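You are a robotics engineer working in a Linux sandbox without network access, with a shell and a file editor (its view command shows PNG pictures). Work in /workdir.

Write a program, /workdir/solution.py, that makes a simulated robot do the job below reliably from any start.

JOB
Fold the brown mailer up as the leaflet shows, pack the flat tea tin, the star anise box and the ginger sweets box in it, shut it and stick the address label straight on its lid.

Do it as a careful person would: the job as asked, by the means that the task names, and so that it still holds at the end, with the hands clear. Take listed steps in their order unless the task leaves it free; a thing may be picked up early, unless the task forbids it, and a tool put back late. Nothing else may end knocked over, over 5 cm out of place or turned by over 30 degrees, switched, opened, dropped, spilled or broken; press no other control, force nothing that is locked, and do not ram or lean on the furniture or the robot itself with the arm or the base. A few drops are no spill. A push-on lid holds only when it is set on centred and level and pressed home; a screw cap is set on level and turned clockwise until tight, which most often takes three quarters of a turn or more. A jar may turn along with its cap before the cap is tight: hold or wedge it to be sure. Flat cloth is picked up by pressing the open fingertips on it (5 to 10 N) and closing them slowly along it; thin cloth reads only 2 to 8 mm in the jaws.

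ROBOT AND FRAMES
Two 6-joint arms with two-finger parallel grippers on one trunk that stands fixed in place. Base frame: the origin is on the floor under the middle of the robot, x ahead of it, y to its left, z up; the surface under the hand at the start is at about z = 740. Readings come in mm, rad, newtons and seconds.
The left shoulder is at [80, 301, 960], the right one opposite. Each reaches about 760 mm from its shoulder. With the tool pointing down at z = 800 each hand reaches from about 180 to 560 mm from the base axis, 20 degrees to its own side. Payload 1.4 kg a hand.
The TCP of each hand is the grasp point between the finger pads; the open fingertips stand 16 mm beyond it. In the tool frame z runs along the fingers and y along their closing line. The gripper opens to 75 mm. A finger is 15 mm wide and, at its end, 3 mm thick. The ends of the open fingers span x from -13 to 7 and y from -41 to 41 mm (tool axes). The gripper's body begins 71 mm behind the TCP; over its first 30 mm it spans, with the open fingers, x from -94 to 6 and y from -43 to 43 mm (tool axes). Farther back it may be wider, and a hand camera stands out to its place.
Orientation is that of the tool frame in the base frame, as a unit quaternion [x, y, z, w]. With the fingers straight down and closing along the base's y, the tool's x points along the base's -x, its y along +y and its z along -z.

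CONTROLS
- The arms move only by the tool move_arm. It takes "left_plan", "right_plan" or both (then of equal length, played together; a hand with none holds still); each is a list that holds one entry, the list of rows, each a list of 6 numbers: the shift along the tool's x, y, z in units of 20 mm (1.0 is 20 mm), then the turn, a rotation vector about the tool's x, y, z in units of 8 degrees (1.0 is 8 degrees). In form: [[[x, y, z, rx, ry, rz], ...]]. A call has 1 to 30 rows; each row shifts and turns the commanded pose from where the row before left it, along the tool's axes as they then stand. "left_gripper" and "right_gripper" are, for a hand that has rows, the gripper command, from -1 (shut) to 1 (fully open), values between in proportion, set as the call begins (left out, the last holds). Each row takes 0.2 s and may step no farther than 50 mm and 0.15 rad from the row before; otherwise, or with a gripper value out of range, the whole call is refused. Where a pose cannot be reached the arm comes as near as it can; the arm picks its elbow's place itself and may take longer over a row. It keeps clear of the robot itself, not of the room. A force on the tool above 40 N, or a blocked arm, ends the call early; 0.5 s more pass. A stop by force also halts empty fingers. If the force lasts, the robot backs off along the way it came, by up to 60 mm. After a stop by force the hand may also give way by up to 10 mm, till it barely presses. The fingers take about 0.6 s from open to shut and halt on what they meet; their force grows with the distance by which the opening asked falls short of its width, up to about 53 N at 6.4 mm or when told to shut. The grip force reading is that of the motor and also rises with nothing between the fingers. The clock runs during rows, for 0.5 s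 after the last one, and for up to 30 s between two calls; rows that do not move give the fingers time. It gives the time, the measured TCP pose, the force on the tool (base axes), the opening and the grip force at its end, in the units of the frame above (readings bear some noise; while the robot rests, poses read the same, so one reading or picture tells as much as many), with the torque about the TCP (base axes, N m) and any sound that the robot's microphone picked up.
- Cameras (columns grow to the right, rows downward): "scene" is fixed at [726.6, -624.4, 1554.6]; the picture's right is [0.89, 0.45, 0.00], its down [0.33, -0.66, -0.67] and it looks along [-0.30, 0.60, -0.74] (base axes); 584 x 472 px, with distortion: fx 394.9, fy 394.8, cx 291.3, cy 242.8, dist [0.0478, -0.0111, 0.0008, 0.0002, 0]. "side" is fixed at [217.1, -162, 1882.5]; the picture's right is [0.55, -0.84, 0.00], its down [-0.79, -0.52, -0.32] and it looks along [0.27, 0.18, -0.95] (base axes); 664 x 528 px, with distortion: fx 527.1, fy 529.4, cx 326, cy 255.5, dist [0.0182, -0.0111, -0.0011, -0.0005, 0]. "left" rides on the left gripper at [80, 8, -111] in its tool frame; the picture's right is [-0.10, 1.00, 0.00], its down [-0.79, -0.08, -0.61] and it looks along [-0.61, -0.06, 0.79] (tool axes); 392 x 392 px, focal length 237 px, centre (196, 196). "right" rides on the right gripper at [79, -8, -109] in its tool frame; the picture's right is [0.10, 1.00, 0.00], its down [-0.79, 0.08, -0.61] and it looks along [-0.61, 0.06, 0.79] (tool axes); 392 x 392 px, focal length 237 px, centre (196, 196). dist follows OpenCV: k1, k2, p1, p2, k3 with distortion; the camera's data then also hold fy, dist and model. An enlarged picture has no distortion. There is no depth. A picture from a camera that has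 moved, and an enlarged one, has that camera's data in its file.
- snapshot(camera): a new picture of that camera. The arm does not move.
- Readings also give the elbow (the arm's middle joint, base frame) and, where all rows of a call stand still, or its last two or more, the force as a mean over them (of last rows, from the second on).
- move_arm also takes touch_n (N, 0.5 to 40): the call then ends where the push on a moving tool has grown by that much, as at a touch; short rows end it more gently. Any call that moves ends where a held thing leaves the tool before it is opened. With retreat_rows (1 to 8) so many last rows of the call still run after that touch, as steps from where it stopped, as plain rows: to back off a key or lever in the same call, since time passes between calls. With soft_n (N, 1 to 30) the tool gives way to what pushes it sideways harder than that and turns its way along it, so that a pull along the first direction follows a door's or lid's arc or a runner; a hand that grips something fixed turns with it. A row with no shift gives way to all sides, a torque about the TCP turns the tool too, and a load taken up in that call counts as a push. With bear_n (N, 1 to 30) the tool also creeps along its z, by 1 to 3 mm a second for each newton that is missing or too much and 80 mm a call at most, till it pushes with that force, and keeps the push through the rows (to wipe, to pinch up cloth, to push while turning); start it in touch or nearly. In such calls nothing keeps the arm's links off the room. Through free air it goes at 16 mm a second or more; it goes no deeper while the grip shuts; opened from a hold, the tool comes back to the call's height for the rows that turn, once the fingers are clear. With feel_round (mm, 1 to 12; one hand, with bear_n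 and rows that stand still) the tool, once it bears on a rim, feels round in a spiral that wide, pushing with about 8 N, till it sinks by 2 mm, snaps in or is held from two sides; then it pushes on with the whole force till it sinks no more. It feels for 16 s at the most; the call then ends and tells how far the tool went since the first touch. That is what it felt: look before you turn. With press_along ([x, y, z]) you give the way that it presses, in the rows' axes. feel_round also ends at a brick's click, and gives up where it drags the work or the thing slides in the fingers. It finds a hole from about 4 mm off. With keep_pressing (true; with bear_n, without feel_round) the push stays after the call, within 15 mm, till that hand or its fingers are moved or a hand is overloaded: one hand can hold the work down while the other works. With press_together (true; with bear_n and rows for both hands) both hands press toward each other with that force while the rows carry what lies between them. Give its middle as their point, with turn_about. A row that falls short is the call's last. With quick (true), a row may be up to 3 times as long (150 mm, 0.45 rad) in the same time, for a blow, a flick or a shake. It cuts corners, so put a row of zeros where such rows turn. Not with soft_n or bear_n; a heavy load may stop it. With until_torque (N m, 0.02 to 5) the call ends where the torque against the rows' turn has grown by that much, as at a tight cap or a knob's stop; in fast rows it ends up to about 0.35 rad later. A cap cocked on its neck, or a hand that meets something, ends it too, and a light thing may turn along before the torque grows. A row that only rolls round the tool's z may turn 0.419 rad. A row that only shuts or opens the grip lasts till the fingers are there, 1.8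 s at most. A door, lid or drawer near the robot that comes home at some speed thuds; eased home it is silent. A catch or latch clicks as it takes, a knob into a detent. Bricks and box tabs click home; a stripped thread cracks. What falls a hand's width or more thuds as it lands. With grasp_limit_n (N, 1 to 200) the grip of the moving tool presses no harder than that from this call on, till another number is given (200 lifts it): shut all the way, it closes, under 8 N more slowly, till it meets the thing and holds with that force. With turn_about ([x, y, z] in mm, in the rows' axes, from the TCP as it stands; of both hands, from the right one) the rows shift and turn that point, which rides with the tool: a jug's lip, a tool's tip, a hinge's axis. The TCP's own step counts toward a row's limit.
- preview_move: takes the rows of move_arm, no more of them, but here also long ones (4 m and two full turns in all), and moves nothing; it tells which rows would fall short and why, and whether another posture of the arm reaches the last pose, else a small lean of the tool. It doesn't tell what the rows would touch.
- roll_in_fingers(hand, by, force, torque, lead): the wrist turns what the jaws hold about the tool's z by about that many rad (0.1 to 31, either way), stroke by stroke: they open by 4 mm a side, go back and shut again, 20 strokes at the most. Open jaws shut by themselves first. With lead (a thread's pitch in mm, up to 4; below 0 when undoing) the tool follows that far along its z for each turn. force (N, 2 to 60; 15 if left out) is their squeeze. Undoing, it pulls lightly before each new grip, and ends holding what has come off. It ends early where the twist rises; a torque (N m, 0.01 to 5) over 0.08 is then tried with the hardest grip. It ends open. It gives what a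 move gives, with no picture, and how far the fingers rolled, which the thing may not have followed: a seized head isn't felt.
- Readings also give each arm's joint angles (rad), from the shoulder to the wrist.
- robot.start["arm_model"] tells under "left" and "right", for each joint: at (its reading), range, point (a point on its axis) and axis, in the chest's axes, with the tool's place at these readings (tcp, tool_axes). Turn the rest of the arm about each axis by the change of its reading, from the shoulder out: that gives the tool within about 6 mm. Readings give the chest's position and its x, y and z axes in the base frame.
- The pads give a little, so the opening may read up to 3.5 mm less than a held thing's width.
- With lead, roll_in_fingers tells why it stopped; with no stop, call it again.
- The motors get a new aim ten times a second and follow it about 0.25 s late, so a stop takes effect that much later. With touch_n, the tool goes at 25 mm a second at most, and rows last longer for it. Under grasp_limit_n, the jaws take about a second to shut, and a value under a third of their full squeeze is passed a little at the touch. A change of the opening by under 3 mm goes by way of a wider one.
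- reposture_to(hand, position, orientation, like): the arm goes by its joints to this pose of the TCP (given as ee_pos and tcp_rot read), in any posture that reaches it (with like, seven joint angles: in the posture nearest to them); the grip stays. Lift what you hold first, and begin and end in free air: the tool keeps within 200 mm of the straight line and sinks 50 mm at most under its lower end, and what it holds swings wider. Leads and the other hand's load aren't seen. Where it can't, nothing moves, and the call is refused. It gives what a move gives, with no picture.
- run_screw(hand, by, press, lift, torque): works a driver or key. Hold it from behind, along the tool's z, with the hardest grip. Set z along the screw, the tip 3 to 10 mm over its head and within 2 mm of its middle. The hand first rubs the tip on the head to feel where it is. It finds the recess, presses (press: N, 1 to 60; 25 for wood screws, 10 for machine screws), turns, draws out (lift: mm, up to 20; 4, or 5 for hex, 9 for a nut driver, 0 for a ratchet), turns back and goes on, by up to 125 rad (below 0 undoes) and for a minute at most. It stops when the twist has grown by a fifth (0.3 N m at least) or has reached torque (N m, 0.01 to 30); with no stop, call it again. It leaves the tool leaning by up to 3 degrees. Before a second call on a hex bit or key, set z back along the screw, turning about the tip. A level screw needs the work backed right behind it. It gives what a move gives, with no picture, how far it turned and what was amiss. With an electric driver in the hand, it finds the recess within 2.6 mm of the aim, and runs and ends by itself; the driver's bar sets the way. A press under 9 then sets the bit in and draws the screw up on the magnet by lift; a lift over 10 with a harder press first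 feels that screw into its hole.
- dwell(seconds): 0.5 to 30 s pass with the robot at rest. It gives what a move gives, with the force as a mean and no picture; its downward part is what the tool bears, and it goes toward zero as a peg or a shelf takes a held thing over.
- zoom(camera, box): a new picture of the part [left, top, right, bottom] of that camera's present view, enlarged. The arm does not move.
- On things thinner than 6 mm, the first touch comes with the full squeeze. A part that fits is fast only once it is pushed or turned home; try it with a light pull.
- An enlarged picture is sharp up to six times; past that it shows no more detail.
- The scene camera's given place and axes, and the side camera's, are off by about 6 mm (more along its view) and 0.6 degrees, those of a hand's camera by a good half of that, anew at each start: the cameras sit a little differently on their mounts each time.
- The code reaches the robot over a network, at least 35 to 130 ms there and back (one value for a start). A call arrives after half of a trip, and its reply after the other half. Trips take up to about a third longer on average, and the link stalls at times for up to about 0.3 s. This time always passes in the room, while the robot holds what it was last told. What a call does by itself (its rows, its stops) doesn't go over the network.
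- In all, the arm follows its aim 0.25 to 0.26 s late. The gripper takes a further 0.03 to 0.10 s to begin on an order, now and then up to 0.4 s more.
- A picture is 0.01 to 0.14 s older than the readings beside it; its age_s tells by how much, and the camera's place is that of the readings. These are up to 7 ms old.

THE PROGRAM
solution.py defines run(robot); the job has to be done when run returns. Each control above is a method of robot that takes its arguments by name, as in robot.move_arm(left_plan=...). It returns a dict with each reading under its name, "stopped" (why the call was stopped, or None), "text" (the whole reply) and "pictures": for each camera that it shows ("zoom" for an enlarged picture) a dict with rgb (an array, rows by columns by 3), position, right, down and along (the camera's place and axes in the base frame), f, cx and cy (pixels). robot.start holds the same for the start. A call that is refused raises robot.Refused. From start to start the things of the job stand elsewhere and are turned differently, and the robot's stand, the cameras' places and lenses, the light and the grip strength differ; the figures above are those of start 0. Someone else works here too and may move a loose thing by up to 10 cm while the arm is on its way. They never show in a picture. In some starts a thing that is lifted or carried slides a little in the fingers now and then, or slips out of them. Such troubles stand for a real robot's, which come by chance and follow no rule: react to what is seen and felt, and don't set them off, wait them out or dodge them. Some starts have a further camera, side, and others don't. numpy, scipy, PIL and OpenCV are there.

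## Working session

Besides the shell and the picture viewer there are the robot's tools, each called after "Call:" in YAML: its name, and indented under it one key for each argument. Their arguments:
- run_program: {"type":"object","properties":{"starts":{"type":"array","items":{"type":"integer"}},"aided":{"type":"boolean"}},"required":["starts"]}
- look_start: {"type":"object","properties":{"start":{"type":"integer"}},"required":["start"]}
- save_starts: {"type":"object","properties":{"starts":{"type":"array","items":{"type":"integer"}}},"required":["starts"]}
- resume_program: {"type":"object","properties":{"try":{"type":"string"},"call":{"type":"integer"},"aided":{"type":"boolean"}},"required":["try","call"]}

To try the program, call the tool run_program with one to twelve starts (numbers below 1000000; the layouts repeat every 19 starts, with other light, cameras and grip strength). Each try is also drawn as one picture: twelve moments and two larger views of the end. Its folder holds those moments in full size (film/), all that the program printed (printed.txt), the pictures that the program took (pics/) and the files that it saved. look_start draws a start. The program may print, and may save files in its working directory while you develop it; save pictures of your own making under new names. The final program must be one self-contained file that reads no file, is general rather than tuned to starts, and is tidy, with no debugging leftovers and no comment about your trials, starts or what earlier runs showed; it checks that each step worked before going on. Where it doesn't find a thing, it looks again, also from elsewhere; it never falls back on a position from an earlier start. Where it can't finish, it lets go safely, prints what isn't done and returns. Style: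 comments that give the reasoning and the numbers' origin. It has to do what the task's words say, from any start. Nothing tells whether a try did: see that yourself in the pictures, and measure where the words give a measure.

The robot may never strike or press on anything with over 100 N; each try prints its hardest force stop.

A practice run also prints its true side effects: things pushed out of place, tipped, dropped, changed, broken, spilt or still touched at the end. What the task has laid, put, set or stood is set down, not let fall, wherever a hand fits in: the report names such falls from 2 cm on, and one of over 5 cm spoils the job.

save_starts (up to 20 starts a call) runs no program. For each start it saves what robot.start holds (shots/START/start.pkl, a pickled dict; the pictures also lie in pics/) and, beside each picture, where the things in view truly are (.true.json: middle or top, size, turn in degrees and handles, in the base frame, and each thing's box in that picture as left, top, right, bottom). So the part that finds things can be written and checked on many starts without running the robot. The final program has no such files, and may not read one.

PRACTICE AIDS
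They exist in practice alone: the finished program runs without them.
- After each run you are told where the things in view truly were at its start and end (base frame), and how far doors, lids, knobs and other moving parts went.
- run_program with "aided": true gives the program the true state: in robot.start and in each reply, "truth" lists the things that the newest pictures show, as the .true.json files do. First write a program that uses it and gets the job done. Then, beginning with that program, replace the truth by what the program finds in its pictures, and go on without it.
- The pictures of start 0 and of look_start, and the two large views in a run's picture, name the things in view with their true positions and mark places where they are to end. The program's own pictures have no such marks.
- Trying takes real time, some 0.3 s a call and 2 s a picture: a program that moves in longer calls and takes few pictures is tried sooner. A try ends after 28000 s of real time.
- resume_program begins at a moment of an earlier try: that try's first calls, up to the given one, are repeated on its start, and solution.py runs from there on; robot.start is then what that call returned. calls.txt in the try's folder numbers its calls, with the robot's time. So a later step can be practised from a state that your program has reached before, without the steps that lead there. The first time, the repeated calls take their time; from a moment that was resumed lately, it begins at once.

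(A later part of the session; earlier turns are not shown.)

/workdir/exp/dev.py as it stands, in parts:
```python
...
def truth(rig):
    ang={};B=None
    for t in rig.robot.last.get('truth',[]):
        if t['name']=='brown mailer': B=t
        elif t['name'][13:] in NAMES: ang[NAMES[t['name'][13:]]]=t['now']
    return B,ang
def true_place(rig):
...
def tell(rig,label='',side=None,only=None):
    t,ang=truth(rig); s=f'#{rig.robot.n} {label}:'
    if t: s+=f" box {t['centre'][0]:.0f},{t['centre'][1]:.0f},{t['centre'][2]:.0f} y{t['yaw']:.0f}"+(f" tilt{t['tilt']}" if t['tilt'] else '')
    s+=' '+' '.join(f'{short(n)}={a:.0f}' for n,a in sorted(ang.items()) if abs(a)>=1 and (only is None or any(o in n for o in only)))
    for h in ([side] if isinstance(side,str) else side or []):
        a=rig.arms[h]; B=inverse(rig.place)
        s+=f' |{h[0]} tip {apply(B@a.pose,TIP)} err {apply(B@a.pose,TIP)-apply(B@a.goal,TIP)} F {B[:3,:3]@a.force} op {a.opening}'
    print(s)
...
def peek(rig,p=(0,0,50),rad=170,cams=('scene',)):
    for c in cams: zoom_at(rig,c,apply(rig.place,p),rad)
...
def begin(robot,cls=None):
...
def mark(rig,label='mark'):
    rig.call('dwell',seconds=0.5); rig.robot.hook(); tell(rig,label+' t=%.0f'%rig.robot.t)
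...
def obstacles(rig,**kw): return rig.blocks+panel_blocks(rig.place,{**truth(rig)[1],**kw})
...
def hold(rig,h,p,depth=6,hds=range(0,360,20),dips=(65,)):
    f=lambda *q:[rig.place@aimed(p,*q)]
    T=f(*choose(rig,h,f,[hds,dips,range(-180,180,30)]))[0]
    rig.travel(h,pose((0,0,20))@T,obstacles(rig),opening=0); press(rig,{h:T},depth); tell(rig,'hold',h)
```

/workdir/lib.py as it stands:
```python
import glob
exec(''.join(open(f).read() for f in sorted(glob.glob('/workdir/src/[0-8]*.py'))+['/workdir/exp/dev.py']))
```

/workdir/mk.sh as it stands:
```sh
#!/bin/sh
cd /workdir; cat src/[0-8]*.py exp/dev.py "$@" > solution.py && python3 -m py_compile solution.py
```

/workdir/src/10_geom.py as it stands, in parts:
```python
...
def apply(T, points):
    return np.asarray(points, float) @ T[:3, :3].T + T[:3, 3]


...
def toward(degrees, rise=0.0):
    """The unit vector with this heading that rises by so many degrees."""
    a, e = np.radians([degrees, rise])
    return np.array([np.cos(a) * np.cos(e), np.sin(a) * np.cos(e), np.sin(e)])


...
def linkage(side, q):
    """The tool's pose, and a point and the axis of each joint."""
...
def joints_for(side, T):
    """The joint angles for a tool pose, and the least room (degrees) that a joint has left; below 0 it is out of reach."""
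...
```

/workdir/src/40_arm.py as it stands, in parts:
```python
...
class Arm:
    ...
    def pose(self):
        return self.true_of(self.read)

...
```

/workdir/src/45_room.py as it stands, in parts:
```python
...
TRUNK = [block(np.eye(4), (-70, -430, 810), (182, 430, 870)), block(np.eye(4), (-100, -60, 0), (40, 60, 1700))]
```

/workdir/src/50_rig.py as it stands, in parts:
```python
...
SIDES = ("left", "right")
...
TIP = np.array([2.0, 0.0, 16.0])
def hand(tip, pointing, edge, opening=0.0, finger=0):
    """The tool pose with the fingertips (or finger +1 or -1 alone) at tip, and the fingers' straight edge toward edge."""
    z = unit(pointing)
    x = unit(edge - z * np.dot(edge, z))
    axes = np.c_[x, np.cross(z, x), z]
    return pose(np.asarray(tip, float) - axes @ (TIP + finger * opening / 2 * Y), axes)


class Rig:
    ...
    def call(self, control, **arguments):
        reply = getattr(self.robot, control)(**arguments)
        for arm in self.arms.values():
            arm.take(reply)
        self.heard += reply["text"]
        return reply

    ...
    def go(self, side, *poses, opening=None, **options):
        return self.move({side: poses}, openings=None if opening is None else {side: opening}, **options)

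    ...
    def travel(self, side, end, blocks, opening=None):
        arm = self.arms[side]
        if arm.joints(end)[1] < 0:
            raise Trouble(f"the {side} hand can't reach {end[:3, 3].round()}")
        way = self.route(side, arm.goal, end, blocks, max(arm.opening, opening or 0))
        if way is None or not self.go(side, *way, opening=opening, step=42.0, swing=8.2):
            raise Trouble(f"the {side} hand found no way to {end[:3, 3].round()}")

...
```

```bash
cd /workdir && for r in 008 009 010; do echo == $r; cut -c1-150 runs/${r}_start5/printed.txt | sed 's/box [0-9,]* y-[0-9]* //' | head -34; done
```

```text
== 008
resumed at call 80 time 176.5 mismatch 0.4
#83 el80 242,-1 [241.9   0.9  -0.1] F[1.7 0.4 7.5]: 
#84 el80 235,-1 [241.1   0.4  -0. ] F[ 4.9 -0.1  9.1]: 
#85 el80 230,-1 [240.7   0.5  -0.1] F[4.8 1.  9.5]: 
#86 el80 229,4 [234.2   0.1   2.3] F[-0.9  3.7 -3. ]: 
#87 el80 228,10 [229.8   0.8   8.2] F[ 0.9 -0.  -1.4]: 
#88 el80 224,20 [225.1   0.6  18.3] F[-0.7  0.8 -3.4]: 
#89 el80 210,30 [210.1   0.2  28.2] F[ 2.  -0.9 -0.4]: 
#93 el60 242,-1 [242.1   0.6   0.8] F[ 4.5 -0.  13.6]: 
#94 el60 235,-1 [241.    0.5   0.4] F[13.4  3.2 21.3]: 
#95 el60 230,-1 [240.4   0.    0.2] F[18.1  3.5 28. ]: 
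#96 el60 229,4 [240.6   0.8   0.9] F[10.6  4.2 12.7]: 
#97 el60 228,10 [230.4  -0.5   7.2] F[ 0.   3.  -1.2]: 
#98 el60 224,20 [223.9   0.7  17.9] F[ 0.7 -0.4 -1. ]: 
#99 el60 210,30 [208.2   0.4  28.8] F[ 0.7  1.5 -3.2]: 
#103 el33 242,-1 [234.5  -0.8   9.7] F[  2.9 -11.4  21.8]: 
#104 el33 235,-1 [229.4   2.7   6. ] F[ 1.4 -2.7 10.6]: 
#105 el33 230,-1 [225.2   3.2   5. ] F[ 3.8 -3.9  8.3]: 
#106 el33 229,4 [226.1   2.1   6. ] F[-0.4  2.5 -3.7]: 
#107 el33 228,10 [226.2   0.9   9.7] F[ 0.6  1.  -2.9]: 
#108 el33 224,20 [222.7   0.3  18.4] F[-0.3  1.  -2.3]: 
#109 el33 210,30 [209.   -0.3  28.7] F[ 0.6  0.8 -2.4]: 
#112 mark t=212: 
== 009
resumed at call 80 time 176.5 mismatch 0.4
el85 down [243.2   0.2   1.2] F[0.1 1.2 1.7] [0.0, -0.0, -0.0] [351.0, 76.0]
el85 down 0.6 [243.2   0.1   1.2] F[ 0.2 -0.6  1.9] [0.0, -0.0, -0.0] [351.0, 76.0]
el85 down 0.2 [243.2   0.1   1.2] F[ 0.2 -0.4  1.8] [0.0, -0.0, -0.0] [351.0, 76.0]
el85 238,0.7 [239.2  -0.9   1.2] F[ 2.2 -1.5  1. ] [0.0, -0.0, -0.0] [351.0, 76.0]
el85 234,1.2 [238.8  -1.    0.6] F[ 3.2 -1.   0.3] [0.0, -0.0, -0.0] [351.0, 76.0]
el85 228,1.2 [238.3  -2.    1.2] F[ 6.1 -1.7  4.3] [-0.0, -0.0, 0.0] [351.0, 76.0]
el85 220,1.2 [237.5  -2.    2.3] F[7.9 1.  6. ] [-0.0, -0.0, 0.0] [351.0, 76.0]
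el85 220,3.0 [237.4  -1.9   2.6] F[4.9 4.2 3.8] [-0.0, -0.0, 0.0] [351.0, 76.0]
el85 220,5.0 [223.6  -0.7   3.3] F[-0.5  0.5 -0.7] [0.0, -0.0, 0.0] [351.0, 76.0]
el85 220,7.0 [221.7   0.2   5.2] F[ 0.9  1.  -1.3] [0.0, -0.0, 0.0] [351.0, 76.0]
el85 220,10.0 [221.4   1.1   8.1] F[ 0.6 -0.3 -0.6] [0.0, -0.0, 0.0] [351.0, 76.0]
el85 220,14.0 [220.5   1.   12.8] F[ 0.3  0.5 -2. ] [0.0, -0.0, 0.0] [351.0, 76.0]
el85 217,25.0 [217.6   1.3  23.3] F[-1.2  3.4 -2.3] [0.0, -0.0, 0.0] [351.0, 76.0]
el60 down [242.3   0.1   0.8] F[ 0.9 -2.1  1.7] [0.0, -0.0, 0.0] [351.0, 76.0]
el60 down 1.0 [242.3   0.1   0.8] F[ 2.3 -1.2  1.6] [0.0, -0.0, 0.0] [351.0, 76.0]
el60 down 0.9 [242.3   0.1   0.8] F[ 1.1 -0.8  2.1] [0.0, -0.0, 0.0] [351.0, 76.0]
el60 238,1.4 [238.1   0.4   1. ] F[-0.1  0.4  1.1] [0.0, -0.0, 0.0] [351.0, 76.0]
el60 234,1.9 [237.1  -0.    0.6] F[ 4.5 -0.5  4. ] [0.0, -0.0, 0.0] [351.0, 76.0]
el60 228,1.9 [236.5  -0.1   0.4] F[8.9 2.3 6.8] [0.0, -0.0, 0.0] [351.0, 76.0]
el60 220,1.9 [235.7  -0.8   0. ] F[16.6  3.8 22. ] [0.0, -0.0, 0.0] [351.0, 76.0]
el60 220,3.0 [235.8  -0.7   0.1] F[17.3  2.2 20. ] [0.0, -0.0, 0.0] [351.0, 76.0]
el60 220,5.0 [235.7  -0.5   0.5] F[12.8  3.6 13.8] [0.0, -0.0, 0.0] [351.0, 76.0]
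el60 220,7.0 [235.9   0.    1. ] F[10.3  3.6  6.3] [0.0, -0.0, 0.0] [351.0, 76.0]
el60 220,10.0 [235.8   0.3   2. ] F[ 6.1  3.7 -0.5] [-0.0, 0.0, 0.0] [351.0, 76.0]
el60 220,14.0 [235.6   0.    6.6] F[ 3.9  3.5 -1.5] [0.1, 1.8, 1.8] [351.0, 77.0]
el60 217,25.0 [233.1  -1.2  17.3] F[ 6.2 -0.2 -2.9] [0.7, 5.5, 5.5] [351.0, 77.0]
#116 mark t=208: 
== 010
resumed at call 80 time 176.5 mismatch 0.4
#82 up [217.1  -0.1  23.4] F[ 1.7  0.4 -1.6] [0.0, -0.0, 0.0] [351.0, 76.0, 741.0] 0
#83 45 [204.8  -0.8  37.4] F[ 0.1  0.4 -1.5] [0.0, -0.0, 0.0] [351.0, 76.0, 741.0] 0
#84 60 [193.5  -0.4  46.5] F[ 0.1 -0.4 -1.3] [0.0, -0.0, 0.0] [351.0, 76.0, 741.0] 0
#86 75 [177.7   0.4  43. ] F[ 1.7 -2.1  0.5] [0.0, -0.0, 0.0] [351.0, 76.0, 741.0] 0
#87 rel [217.6  -1.8  11.2] F[ 0.8 -0.7  7.8] [0.0, -0.0, 0.0] [351.0, 76.0, 741.0] 0
#88 rel [258.6  -7.2  15.5] F[-10.9  -2.8  -1.3] [0.0, -0.0, 0.0] [351.0, 76.0, 741.0] 0
#90 60 [192.9  -1.   46.5] F[ 0.4 -0.7  1.4] [0.0, -0.0, 0.0] [351.0, 76.0, 741.0] 0
#91 rel [218.5  -0.2   9.5] F[-0.5 -1.8  1.9] [0.0, -0.0, 0.0] [351.0, 76.0, 741.0] 0
#92 90 [166.   -1.4  53.7] F[ 1.1 -1.2  2.4] [0.0, -0.0, 0.0] [351.0, 76.0, 741.0] 0
#93 rel [219.9  -0.1   8.8] F[-0.1 -0.9  3.9] [0.0, -0.0, 0.0] [351.0, 76.0, 741.0] 0
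#94 120 [137.9  -1.2  46. ] F[ 1.4 -1.7  2.2] [0.0, -0.0, 0.0] [351.0, 76.0, 741.0] 0
#95 rel [220.4  -0.2   6.9] F[-0.1 -1.6  2.7] [0.0, -0.0, 0.0] [351.0, 76.0, 741.0] 0
#96 150 [118.1  -1.   25.9] F[ 2.4 -2.5  3.2] [0.0, -0.0, 0.0] [351.0, 76.0, 741.0] 0
#98 rel [220.2  -0.4   8.2] F[-0.5 -0.4  1.3] [0.0, -0.0, 0.0] [351.0, 76.0, 741.0] 0
#99 wait [220.3  -0.3   8.2] F[-1.  -1.1  0.7] [0.0, -0.0, 0.0] [351.0, 76.0, 741.0] 0
#100 mark t=228: 
```

```bash
cd /workdir && cat > exp/e4.py <<'E'
def run(robot):
    rig=begin(robot); rig.blocks[1:3]=TRUNK
    hold(rig,'left',(0,190,3),11,range(0,90,20)); h='right'
    def P(an,r,dz=0,dip=35,op=24): 
        return rig.place@hand((81.4+r*np.cos(np.radians(an)),197,1.0+dz+r*np.sin(np.radians(an))),toward(180,-dip),-Y,op,-1)
    rig.travel(h,P(10,75),obstacles(rig),opening=24)
    for r0,r1 in ((50,54),(48,52),(52,55)):
        rig.place=true_place(rig)
        rig.go(h,P(0,70,-1.5),step=6,opening=24)
        rig.go(h,P(0,r0,-1),step=4); tell(rig,'push',h)
        rig.go(h,*[P(a,r0+(r1-r0)*a/45) for a in range(5,46,5)],step=6); tell(rig,'up',h)
        a=truth(rig)[1]['right wing']
        rig.go(h,P(45,72),step=6); tell(rig,'rel')
        rig.go(h,P(40,82),P(10,80))
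        if a>20: break
    else: return
    rig.call('dwell',seconds=5);tell(rig,'wait');rig.place=true_place(rig)
    rig.go(h,P(2,80,op=0),opening=0); rig.go(h,P(2,50,op=0),step=6); tell(rig,'under',h)
    last=10
    for an in (60,90,120,150):
        rig.go(h,*[P(x,46,op=0) for x in range(last,an+1,10)],step=10);tell(rig,an,h)
        if an in(150,): peek(rig,(90,190,20),120)
        last=max(10,an-80)
        rig.go(h,*[P(x,46,op=0) for x in range(an,last-1,-10)],step=20);tell(rig,'rel')
    rig.call('dwell',seconds=20);tell(rig,'wait',SIDES)
    mark(rig)
E
./mk.sh exp/e4.py
```

```text
(no output)
```

Call:
resume_program:
  try: "runs/006_start5"
  call: 58
  aided: true

```text
start 5: the program ran to its end; ended at 223 s after 23 calls; force stops 0; side effects: parcel lid is still touched; picture: runs/016_start5/film.png
truly, at the start (base frame, mm): brown mailer middle [351.0, 77.0, 741.0], turned -101.0 degrees; flat tea tin middle [357.0, 367.0, 748.0], turned 117.0 degrees; brown mailer inside top [355.0, 76.0, 743.0], turned -101.0 degrees; star anise box middle [500.0, 462.0, 748.0], turned 99.0 degrees; ginger sweets box middle [573.0, 297.0, 748.0], turned -51.0 degrees; address label middle [387.0, -320.0, 815.0], turned -79.0 degrees; brown mailer right front ear middle [238.0, -20.0, 741.0], turned to -0.0 degrees (shut 90.0, open 0.0); brown mailer left inner wall middle [390.0, 276.0, 741.0], turned to 0.0 degrees (shut 90.0, open 0.0); brown mailer right outer wall middle [327.0, -49.0, 741.0], turned to -0.0 degrees (shut 90.0, open 0.0); brown mailer right wall top middle [319.0, -86.0, 741.0], turned to 0.0 degrees (shut 90.0, open 0.0); brown mailer left wall top middle [383.0, 239.0, 741.0], turned to 0.0 degrees (shut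 90.0, open 0.0); brown mailer front wall middle [259.0, 94.0, 741.0], turned to 0.0 degrees (shut 90.0, open 0.0); brown mailer right inner wall middle [312.0, -123.0, 741.0], turned to 0.0 degrees (shut 90.0, open 0.0); brown mailer left outer wall middle [375.0, 202.0, 741.0], turned to -0.0 degrees (shut 90.0, open 0.0); brown mailer left front ear middle [283.0, 208.0, 741.0], turned to -0.0 degrees (shut 90.0, open 0.0); brown mailer right back ear middle [419.0, -55.0, 741.0], turned to 0.0 degrees (shut 90.0, open 0.0)
truly, at the end (base frame, mm): brown mailer middle [358.0, 77.0, 742.0], turned -101.0 degrees; flat tea tin middle [357.0, 367.0, 748.0], turned 117.0 degrees; brown mailer inside top [361.0, 76.0, 743.0], turned -101.0 degrees; star anise box middle [500.0, 462.0, 748.0], turned 99.0 degrees; ginger sweets box middle [573.0, 297.0, 748.0], turned -51.0 degrees; address label middle [387.0, -320.0, 815.0], turned -79.0 degrees; brown mailer lid middle [540.0, 42.0, 741.0], turned to 0.0 degrees (shut 90.0, open 0.0); brown mailer right lid wing middle [523.0, -44.0, 767.0], turned to 76.8 degrees (shut 90.0, open 0.0); brown mailer tuck flap middle [626.0, 25.0, 741.0], turned to 0.1 degrees (shut 90.0, open 0.0); brown mailer back wall middle [450.0, 59.0, 741.0], turned to -0.0 degrees (shut 90.0, open 0.0); brown mailer left lid wing middle [560.0, 148.0, 742.0], turned to 0.1 degrees (shut 90.0, open 0.0); brown mailer right back ear middle [426.0, -55.0, 742.0], turned to 0.1 degrees (shut 90.0, open 0.0); brown mailer left back ear middle [470.0, 174.0, 742.0], turned to 0.1 degrees (shut 90.0, open 0.0); brown mailer right outer wall middle [333.0, -49.0, 741.0], turned to 0.0 degrees (shut 90.0, open 0.0); brown mailer right wall top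 middle [326.0, -86.0, 741.0], turned to -0.0 degrees (shut 90.0, open 0.0); brown mailer right inner wall middle [319.0, -122.0, 741.0], turned to 0.0 degrees (shut 90.0, open 0.0)
truly, parts that move: brown mailer right front ear turns from 90 (shut) to 0 (open) degrees: -0 at the start, -0 to -0 on the way, -0 at the end; brown mailer left inner wall turns from 90 (shut) to 0 (open) degrees: 0 at the start, 0 to 0 on the way, 0 at the end; brown mailer right outer wall turns from 90 (shut) to 0 (open) degrees: -0 at the start, -0 to -0 on the way, 0 at the end; brown mailer right wall top turns from 90 (shut) to 0 (open) degrees: 0 at the start, 0 to 0 on the way, -0 at the end; brown mailer left wall top turns from 90 (shut) to 0 (open) degrees: 0 at the start, 0 to 0 on the way, -0 at the end; brown mailer front wall turns from 90 (shut) to 0 (open) degrees: 0 at the start, 0 to 0 on the way, 0 at the end; brown mailer right inner wall turns from 90 (shut) to 0 (open) degrees: 0 at the start, 0 to 0 on the way, 0 at the end; brown mailer left outer wall turns from 90 (shut) to 0 (open) degrees: -0 at the start, -0 to -0 on the way, 0 at the end
resumed at call 58 time 152.8 mismatch 0.5
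  chose left (60, 65, -120) 81
#61 hold: box 354,75,741 y-101  |l tip [ -0.4 192.8   2.1] err [-0.4  2.9 10.7] F [-0.7 -5.2 14. ] op 0.0
#64 push: box 356,77,742 y-101  |r tip [128.4 198.8  12. ] err [3.9 1.8 2.2] F [ 7.5 -1.8  3.9] op 23.9
#65 up: box 357,78,742 y-101 Rwing=30 |r tip [118.8 200.4  43.5] err [ 6.1  3.5 -5.5] F [ 2.9  9.5 -2.9] op 24.2
#66 rel: box 357,78,742 y-101 Rwing=9
#68 wait: box 357,78,742 y-101 Rwing=9
#70 under: box 357,78,742 y-101 Rwing=9 |r tip [133.3 197.6   2. ] err [ 1.9  0.6 -0.7] F [ 1.7 -3.7  1.6] op 0.0
#71 60: box 357,78,742 y-101 Rwing=51 |r tip [108.2 197.3  35.2] err [ 3.8  0.3 -5.7] F [-0.   8.9 -5.4] op 0.0
#72 rel: box 357,78,742 y-101 Rwing=23
#73 90: box 357,77,741 y-101 Rwing=85 |r tip [ 84.7 197.6  44. ] err [ 3.3  0.6 -3. ] F [ 3.8 -4.7  1.3] op 0.0
#74 rel: box 357,77,742 y-101 Rwing=41
#75 120: box 357,77,742 y-101 Rwing=117 |r tip [ 60.2 197.4  40.9] err [1.8 0.4 0.1] F [ 3.8 -4.9  2.4] op 0.0
#76 rel: box 357,77,742 y-101 Rwing=59
#77 150: box 357,77,742 y-101 Rwing=149 |r tip [ 42.7 197.1  25. ] err [1.1 0.1 1. ] F [ 4.4 -6.   2.7] op 0.0
#79 rel: box 357,77,742 y-101 Rwing=77
#80 wait: box 358,77,742 y-101 Rwing=77 |l tip [ -0.1 191.    2. ] err [-1.9  6.3 10.7] F [-0.9 -4.3 14.2] op 0.0 |r tip [ 97.2 198.   43.2] err [ 0.  1. -1.] F [-0.9  1.4 -0.8] op 0.0
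#81 mark t=223: box 358,77,742 y-101 Rwing=77
```

```bash
cd /workdir && cat > exp/e5.py <<'E'
def run(robot):
    rig=begin(robot); h='right'
    def P(an,r=46,dz=0,dip=35): 
        return rig.place@hand((81.4+r*np.cos(np.radians(an)),197,1.0+dz+r*np.sin(np.radians(an))),toward(180,-dip),-Y)
    def arc(a,b,**k): rig.go(h,*[P(x,**k) for x in np.linspace(a,b,int(abs(a-b)/12)+2)],step=15)
    rig.go('left',pose((0,0,25))@rig.arms['left'].goal); hold(rig,'left',(-30,190,3),9,range(0,40,20)); rig.place=true_place(rig)
    arc(70,150); tell(rig,'150'); rig.call('dwell',seconds=30); arc(150,65); tell(rig,'rel after 30s')
    for an in (165,174,185):
        arc(65,an); tell(rig,an,h); arc(an,65); tell(rig,'rel')
    peek(rig,(90,190,20),120)
    # reverse bend
    rig.go(h,P(65,80,dip=70),P(125,80,dip=90),P(125,55,dip=90))
    for an in (60,30):
        arc(125,an,r=55,dip=90); tell(rig,an,h); arc(an,125,r=55,dip=90); tell(rig,'rel')
    mark(rig)
E
./mk.sh exp/e5.py; python3 dry.py 16 81 | grep -v '^  #'
```

```text
resumed at call 81 time 223.4 mismatch 0.5
  chose left (20, 65, -150) 64
  !! #96 {'right room': -9.1}
  !! #97 {'right room': -9.1}
  !! #98 {'right room': -9.1}
  !! #99 {'right room': -9.1}
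  !! #100 {'right room': -9.1}
dry ok: 20 calls, 70 s
```

```bash
cd /workdir && sed -i 's/dip=90/dip=77/g' exp/e5.py; ./mk.sh exp/e5.py; python3 dry.py 16 81 | grep -v '^  #'
```

```text
resumed at call 81 time 223.4 mismatch 0.5
  chose left (20, 65, -150) 64
  !! #96 {'right room': -9.1}
  !! #97 {'right room': -9.1}
  !! #98 {'right room': -9.1}
  !! #99 {'right room': -9.1}
  !! #100 {'right room': -9.1}
dry ok: 20 calls, 69 s
```

Call:
resume_program:
  try: "runs/016_start5"
  call: 81
  aided: true

```text
start 5: the program ran to its end; ended at 293 s after 20 calls; force stops 0; side effects: parcel lid is still touched; parcel right dust is still touched; picture: runs/017_start5/film.png
truly, at the start (base frame, mm): brown mailer middle [351.0, 77.0, 741.0], turned -101.0 degrees; flat tea tin middle [357.0, 367.0, 748.0], turned 117.0 degrees; brown mailer inside top [355.0, 76.0, 743.0], turned -101.0 degrees; star anise box middle [500.0, 462.0, 748.0], turned 99.0 degrees; ginger sweets box middle [573.0, 297.0, 748.0], turned -51.0 degrees; address label middle [387.0, -320.0, 815.0], turned -79.0 degrees; brown mailer right front ear middle [238.0, -20.0, 741.0], turned to -0.0 degrees (shut 90.0, open 0.0); brown mailer left inner wall middle [390.0, 276.0, 741.0], turned to 0.0 degrees (shut 90.0, open 0.0); brown mailer right outer wall middle [327.0, -49.0, 741.0], turned to -0.0 degrees (shut 90.0, open 0.0); brown mailer right wall top middle [319.0, -86.0, 741.0], turned to 0.0 degrees (shut 90.0, open 0.0); brown mailer left wall top middle [383.0, 239.0, 741.0], turned to 0.0 degrees (shut 90.0, open 0.0); brown mailer front wall middle [259.0, 94.0, 741.0], turned to 0.0 degrees (shut 90.0, open 0.0); brown mailer right inner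 wall middle [312.0, -123.0, 741.0], turned to 0.0 degrees (shut 90.0, open 0.0); brown mailer left outer wall middle [375.0, 202.0, 741.0], turned to -0.0 degrees (shut 90.0, open 0.0); brown mailer left front ear middle [283.0, 208.0, 741.0], turned to -0.0 degrees (shut 90.0, open 0.0); brown mailer right back ear middle [419.0, -55.0, 741.0], turned to 0.0 degrees (shut 90.0, open 0.0)
truly, at the end (base frame, mm): brown mailer middle [358.0, 77.0, 742.0], turned -101.0 degrees; flat tea tin middle [357.0, 367.0, 748.0], turned 117.0 degrees; brown mailer inside top [362.0, 76.0, 743.0], turned -101.0 degrees; star anise box middle [500.0, 462.0, 748.0], turned 99.0 degrees; ginger sweets box middle [573.0, 297.0, 748.0], turned -51.0 degrees; address label middle [387.0, -320.0, 815.0], turned -79.0 degrees; brown mailer right lid wing middle [526.0, -30.0, 766.0], turned to 109.8 degrees (shut 90.0, open 0.0); brown mailer lid middle [540.0, 42.0, 741.0], turned to 0.0 degrees (shut 90.0, open 0.0); brown mailer left lid wing middle [561.0, 148.0, 742.0], turned to 0.1 degrees (shut 90.0, open 0.0); brown mailer tuck flap middle [627.0, 25.0, 741.0], turned to 0.1 degrees (shut 90.0, open 0.0); brown mailer back wall middle [450.0, 59.0, 741.0], turned to -0.0 degrees (shut 90.0, open 0.0); brown mailer right back ear middle [426.0, -55.0, 742.0], turned to 0.1 degrees (shut 90.0, open 0.0); brown mailer left back ear middle [470.0, 174.0, 742.0], turned to 0.1 degrees (shut 90.0, open 0.0); brown mailer right outer wall middle [334.0, -49.0, 742.0], turned to -0.0 degrees (shut 90.0, open 0.0); brown mailer right wall top middle [326.0, -86.0, 742.0], turned to -0.0 degrees (shut 90.0, open 0.0); brown mailer left outer wall middle [382.0, 203.0, 741.0], turned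 to 0.0 degrees (shut 90.0, open 0.0)
truly, parts that move: brown mailer right front ear turns from 90 (shut) to 0 (open) degrees: -0 at the start, -0 to -0 on the way, -0 at the end; brown mailer left inner wall turns from 90 (shut) to 0 (open) degrees: 0 at the start, 0 to 0 on the way, 0 at the end; brown mailer right outer wall turns from 90 (shut) to 0 (open) degrees: -0 at the start, -0 to -0 on the way, -0 at the end; brown mailer right wall top turns from 90 (shut) to 0 (open) degrees: 0 at the start, 0 to 0 on the way, -0 at the end; brown mailer left wall top turns from 90 (shut) to 0 (open) degrees: 0 at the start, 0 to 0 on the way, -0 at the end; brown mailer front wall turns from 90 (shut) to 0 (open) degrees: 0 at the start, 0 to 0 on the way, 0 at the end; brown mailer right inner wall turns from 90 (shut) to 0 (open) degrees: 0 at the start, 0 to 0 on the way, 0 at the end; brown mailer left outer wall turns from 90 (shut) to 0 (open) degrees: -0 at the start, -0 to -0 on the way, 0 at the end
resumed at call 81 time 223.4 mismatch 0.5
  chose left (20, 65, -150) 64
#85 hold: box 358,77,742 y-101 Rwing=77 |l tip [-30.7 189.2   2.8] err [-0.7 -0.7  8.8] F [-0.8 -6.5 13.4] op 0.0
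#86 150: box 358,77,742 y-101 Rwing=148
#88 rel after 30s: box 358,77,742 y-101 Rwing=90
#89 165: box 358,77,742 y-101 Rwing=163 |r tip [ 38.4 197.4  16.3] err [1.4 0.4 3.4] F [ 3.2 -4.2  2.9] op 0.0
#90 rel: box 358,77,742 y-101 Rwing=93
#91 174: box 358,77,742 y-101 Rwing=172 |r tip [ 35.6 198.5  10.2] err [-0.1  1.5  4.4] F [ 2.4 -4.2  2.3] op 0.0
#92 rel: box 358,77,742 y-101 Rwing=96
#93 185: box 358,77,742 y-101 Rwing=172 |r tip [ 32.4 199.1   8.8] err [-3.2  2.1 11.9] F [ 2.9 -3.5  6.6] op 0.0
#94 rel: box 358,77,742 y-101 Rwing=99
#97 60: box 358,77,742 y-101 Rwing=99 |r tip [109.5 197.5  48.4] err [ 0.6  0.5 -0.2] F [-5.5  6.3 -1.5] op 0.0
#98 rel: box 358,77,742 y-101 Rwing=110
#99 30: box 358,77,742 y-101 Rwing=99 |r tip [129.4 196.2  26.7] err [ 0.3 -0.8 -1.8] F [-3.6  5.9  0.5] op 0.0
#100 rel: box 358,77,742 y-101 Rwing=110
#101 mark t=293: box 358,77,742 y-101 Rwing=110
```

```bash
cd /workdir && cat > exp/e5.py <<'E'
def run(robot):
    rig=begin(robot); h='right'
    def P(an,r=46,dz=0,dip=35): 
        return rig.place@hand((81.4+r*np.cos(np.radians(an)),197,1.0+dz+r*np.sin(np.radians(an))),toward(180,-dip),-Y)
    def arc(a,b,**k): rig.go(h,*[P(x,**k) for x in np.linspace(a,b,int(abs(a-b)/15)+2)],step=20)
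    W=lambda:truth(rig)[1]['right wing']
    arc(5,75); a=W(); arc(75,15); print(a,'->',W())
    rig.go(h,P(15,80),P(60,80,dip=55),P(60,50,dip=55))
    for t in (0,20):
        arc(60,0,r=50,dip=55); a=W()
        if t: rig.call('dwell',seconds=t)
        arc(0,60,r=50,dip=55); print('flat',a,t,'->',W())
    rig.go(h,P(60,80,dip=55),P(15,80),P(2,80),P(2,50),step=10)
    last=2
    for t in (0,4,8,16,30,60):
        arc(last,125); a=W()
        for k in range(1+(t>30)):
            if t: rig.call('dwell',seconds=min(t,30))
        last=45; arc(125,last); print(a,t,'->',W())
    rig.call('dwell',seconds=30); print(W())
    mark(rig)
E
./mk.sh exp/e5.py; python3 dry.py 16 70 | grep -v '^  #' | tail -3
```

```text
9.4 60 -> 9.4
9.4
dry ok: 29 calls, 210 s
```

Call:
resume_program:
  try: "runs/016_start5"
  call: 70
  aided: true

```text
start 5: the program ran to its end; ended at 397 s after 29 calls; force stops 0; side effects: parcel lid is still touched; picture: runs/018_start5/film.png
truly, at the start (base frame, mm): brown mailer middle [351.0, 77.0, 741.0], turned -101.0 degrees; flat tea tin middle [357.0, 367.0, 748.0], turned 117.0 degrees; brown mailer inside top [355.0, 76.0, 743.0], turned -101.0 degrees; star anise box middle [500.0, 462.0, 748.0], turned 99.0 degrees; ginger sweets box middle [573.0, 297.0, 748.0], turned -51.0 degrees; address label middle [387.0, -320.0, 815.0], turned -79.0 degrees; brown mailer right front ear middle [238.0, -20.0, 741.0], turned to -0.0 degrees (shut 90.0, open 0.0); brown mailer left inner wall middle [390.0, 276.0, 741.0], turned to 0.0 degrees (shut 90.0, open 0.0); brown mailer right outer wall middle [327.0, -49.0, 741.0], turned to -0.0 degrees (shut 90.0, open 0.0); brown mailer right wall top middle [319.0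, -86.0, 741.0], turned to 0.0 degrees (shut 90.0, open 0.0); brown mailer left wall top middle [383.0, 239.0, 741.0], turned to 0.0 degrees (shut 90.0, open 0.0); brown mailer front wall middle [259.0, 94.0, 741.0], turned to 0.0 degrees (shut 90.0, open 0.0); brown mailer right inner wall middle [312.0, -123.0, 741.0], turned to 0.0 degrees (shut 90.0, open 0.0); brown mailer left outer wall middle [375.0, 202.0, 741.0], turned to -0.0 degrees (shut 90.0, open 0.0); brown mailer left front ear middle [283.0, 208.0, 741.0], turned to -0.0 degrees (shut 90.0, open 0.0); brown mailer right back ear middle [419.0, -55.0, 741.0], turned to 0.0 degrees (shut 90.0, open 0.0)
truly, at the end (base frame, mm): brown mailer middle [359.0, 77.0, 742.0], turned -101.0 degrees; flat tea tin middle [357.0, 367.0, 748.0], turned 117.0 degrees; brown mailer inside top [362.0, 77.0, 743.0], turned -101.0 degrees; star anise box middle [500.0, 462.0, 748.0], turned 99.0 degrees; ginger sweets box middle [573.0, 297.0, 748.0], turned -51.0 degrees; address label middle [387.0, -320.0, 815.0], turned -79.0 degrees; brown mailer lid middle [541.0, 42.0, 741.0], turned to 0.0 degrees (shut 90.0, open 0.0); brown mailer right lid wing middle [524.0, -46.0, 766.0], turned to 73.6 degrees (shut 90.0, open 0.0); brown mailer tuck flap middle [627.0, 25.0, 741.0], turned to 0.1 degrees (shut 90.0, open 0.0); brown mailer back wall middle [450.0, 59.0, 741.0], turned to -0.0 degrees (shut 90.0, open 0.0); brown mailer left lid wing middle [561.0, 148.0, 742.0], turned to 0.2 degrees (shut 90.0, open 0.0); brown mailer right back ear middle [427.0, -55.0, 742.0], turned to 0.1 degrees (shut 90.0, open 0.0); brown mailer left back ear middle [471.0, 174.0, 742.0], turned to 0.1 degrees (shut 90.0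, open 0.0); brown mailer right outer wall middle [334.0, -48.0, 741.0], turned to 0.0 degrees (shut 90.0, open 0.0); brown mailer right wall top middle [327.0, -86.0, 741.0], turned to -0.0 degrees (shut 90.0, open 0.0); brown mailer right inner wall middle [320.0, -122.0, 741.0], turned to 0.0 degrees (shut 90.0, open 0.0)
truly, parts that move: brown mailer right front ear turns from 90 (shut) to 0 (open) degrees: -0 at the start, -0 to -0 on the way, -0 at the end; brown mailer left inner wall turns from 90 (shut) to 0 (open) degrees: 0 at the start, 0 to 0 on the way, 0 at the end; brown mailer right outer wall turns from 90 (shut) to 0 (open) degrees: -0 at the start, -0 to -0 on the way, 0 at the end; brown mailer right wall top turns from 90 (shut) to 0 (open) degrees: 0 at the start, 0 to 0 on the way, -0 at the end; brown mailer left wall top turns from 90 (shut) to 0 (open) degrees: 0 at the start, 0 to 0 on the way, -0 at the end; brown mailer front wall turns from 90 (shut) to 0 (open) degrees: 0 at the start, 0 to 0 on the way, 0 at the end; brown mailer right inner wall turns from 90 (shut) to 0 (open) degrees: 0 at the start, 0 to 0 on the way, 0 at the end; brown mailer left outer wall turns from 90 (shut) to 0 (open) degrees: -0 at the start, -0 to -0 on the way, -0 at the end
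resumed at call 70 time 182.7 mismatch 0.6
66.4 -> 31.2
flat 0.0 0 -> 13.2
flat 0.0 20 -> 10.4
121.9 0 -> 61.2
122.3 4 -> 71.1
122.7 8 -> 72.5
122.4 16 -> 72.6
123.7 30 -> 73.7
122.3 60 -> 73.7
73.6
#99 mark t=397: box 359,77,742 y-101 Rwing=74
```

```bash
cd /workdir && python3 - <<'E'
from lib import *
D=[];Tq=[]
for f in glob.glob('state/*.pkl'):
    n,st=pickle.load(open(f,'rb')); r=st.get('last_reply')
    if not r or r['stopped'] or 'out of reach' in r['text']: continue
    for h in SIDES:
        a=st['arms'][h]; q,_=joints_for(h,a['read']); qa,room=joints_for(h,a['aim'])
        if room<1: continue
        T,P,A=linkage(h,q); F=np.array(r[h+'_force']);M=np.array(r[h+'_moment'])
        tau=np.sum(A*(np.cross((T[:3,3]-P)/1000,F)+M),1)
        D.append(q-qa);Tq.append(tau)
D=np.array(D);Tq=np.array(Tq); _,i=np.unique(D.round(3),axis=0,return_index=True);D=D[i];Tq=Tq[i]
np.set_printoptions(precision=3)
for j in range(6):
    f=least_squares(lambda x:x[0]*D[:,j]+x[1]-Tq[:,j],[10,0],loss='cauchy',f_scale=.1)
    print(j,f.x,np.median(abs(f.fun)),'dq deg pct',np.degrees(np.percentile(D[:,j],[1,20,50,80,99])))
print(len(D))
E
```

```text
0 [-6.061 -0.04 ] 0.4312290372569995 dq deg pct [-0.391 -0.164 -0.038  0.053  0.377]
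1 [317.641  -0.727] 0.7164649590755395 dq deg pct [-1.129 -0.777 -0.204  0.183  0.434]
2 [15.791  0.118] 1.317386859422881 dq deg pct [-1.07  -0.575 -0.266  0.088  0.652]
3 [ 7.832 -0.044] 0.3307510169270802 dq deg pct [-1.106 -0.12   0.325  0.774  1.328]
4 [12.238  0.047] 0.18063752859412496 dq deg pct [-1.886 -0.203  0.109  1.042  1.435]
5 [ 6.938 -0.029] 0.04094024920145439 dq deg pct [-0.537 -0.081  0.17   0.455  1.502]
147
```

```bash
cd /workdir && python3 - <<'E'
from lib import *
np.set_printoptions(precision=2)
seen=set()
for f in glob.glob('state/*.pkl'):
    n,st=pickle.load(open(f,'rb')); r=st.get('last_reply')
    for h in SIDES:
        a=st['arms'][h]; q,_=joints_for(h,a['read']); qa,room=joints_for(h,a['aim'])
        T,P,A=linkage(h,q); F=a['force']
        if room<1 or np.linalg.norm(F)<13.5: continue
        k=tuple(np.degrees(q-qa).round(0))
        if k in seen: continue
        seen.add(k)
        tau=np.sum(A*(np.cross((apply(T,TIP)-P)/1000,F)),1)
        print(h[0],F,tau,np.degrees(q-qa))
E
```

```text
l [ 0.5  4.4 13.4] [ 1.39 -4.11 -1.54  0.73 -0.29  0.04] [ 0.3  -0.76 -0.39  1.69 -1.07 -0.13]
r [ 0.1 -5.5 15.3] [-1.58 -5.58 -2.16  0.11  0.4  -0.02] [-0.29 -0.56 -0.66  1.45  1.4   0.11]
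l [-6.1  1.5 14.8] [-0.86 -6.53 -2.42  0.01  0.16  0.  ] [-0.01 -0.83 -0.53  0.29  1.32  0.17]
r [  0.6 -13.8  21.3] [-3.54 -4.97 -1.86  0.3  -0.18  0.11] [-0.64 -0.44 -0.47  2.11 -0.82  0.62]
r [-0.2 -6.2 15.6] [-1.67 -5.54 -1.94  0.27  0.38  0.01] [-0.33 -0.58 -0.64  1.54  1.34  0.16]
r [ -1.9 -10.9  13.5] [-2.39 -2.62 -0.12  0.4   0.44 -0.05] [-0.39 -0.38 -0.21  1.43  0.14  0.2 ]
l [-5.   1.7 14. ] [-0.49 -6.25 -2.45 -0.08  0.22 -0.02] [ 0.03 -1.04 -0.51  1.06  0.39  0.17]
l [-4.3  2.3 12.6] [ 0.12 -5.5  -1.97  0.5  -0.27  0.1 ] [ 0.06 -1.13  0.12  0.84 -0.48  0.49]
r [ 1.3 -5.9 13.8] [-2.1  -5.1  -2.07  0.02  0.11  0.01] [-0.3  -0.57 -0.5   1.14  1.56  0.07]
l [-4.7  1.6 13.2] [-0.45 -5.94 -2.35 -0.13  0.24 -0.03] [ 0.03 -0.84 -0.46  0.03  1.19 -0.01]
r [-0.9 -4.4 13.6] [-0.96 -3.13 -1.13  0.19  0.65 -0.11] [-0.09 -0.35 -0.15  0.49  0.06  0.12]
r [  0.6 -17.   22. ] [-4.34 -4.94 -1.39  0.63 -0.77  0.28] [-0.7  -0.66 -0.23  3.41 -3.09  1.94]
l [ 4.3 13.5  2.7] [ 4.48 -2.2  -2.77 -1.14  1.35 -0.36] [ 1.19 -0.21 -0.18 -1.89  4.96 -1.69]
r [ -3.1 -10.4  12. ] [-2.08 -2.02  0.57  0.67  0.38 -0.01] [-0.45 -0.33 -0.43  1.94  0.03  0.19]
l [ 4.5  6.1 11.8] [ 2.68 -4.25 -2.81 -0.45  0.42 -0.09] [ 0.49 -0.7  -0.55 -1.2   1.49 -0.88]
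r [  2.1 -11.2  12.7] [-3.14 -3.14 -1.48  0.01 -0.75  0.2 ] [-0.48 -0.06 -0.43  2.31 -2.68  1.25]
l [-1.6  4.4 14.6] [ 0.98 -4.07 -0.91  1.24 -0.5   0.08] [ 0.27 -0.86 -0.21  1.41 -0.9  -0.06]
r [  1.1 -13.3  13.8] [-3.51 -3.08 -0.84  0.43 -0.94  0.28] [-0.6  -0.   -0.48  3.21 -3.27  2.04]
r [-11.7  -0.7  21.8] [ 1.69 -2.53  3.36  1.85  3.81 -0.83] [ 0.3  -0.55  0.25 -1.    4.22  2.65]
r [  0.  -18.4  28. ] [-4.59 -6.33 -1.99  0.68 -0.35  0.2 ] [-0.57 -0.82 -0.58  3.31 -2.13  1.04]
l [ 3.7 18.   4.1] [ 5.97 -2.66 -3.04 -1.08  2.06 -0.48] [ 1.56 -0.27 -0.5  -2.64  7.35 -2.39]
r [-0.2 -7.5 16.3] [-2.03 -5.63 -1.74  0.45  0.29  0.05] [-0.4  -0.63 -0.51  1.62  1.51  0.11]
l [-4.8  1.6 13. ] [-0.48 -5.79 -2.24 -0.06  0.22 -0.01] [-0.06 -0.97 -0.44  0.57  1.04  0.2 ]
```

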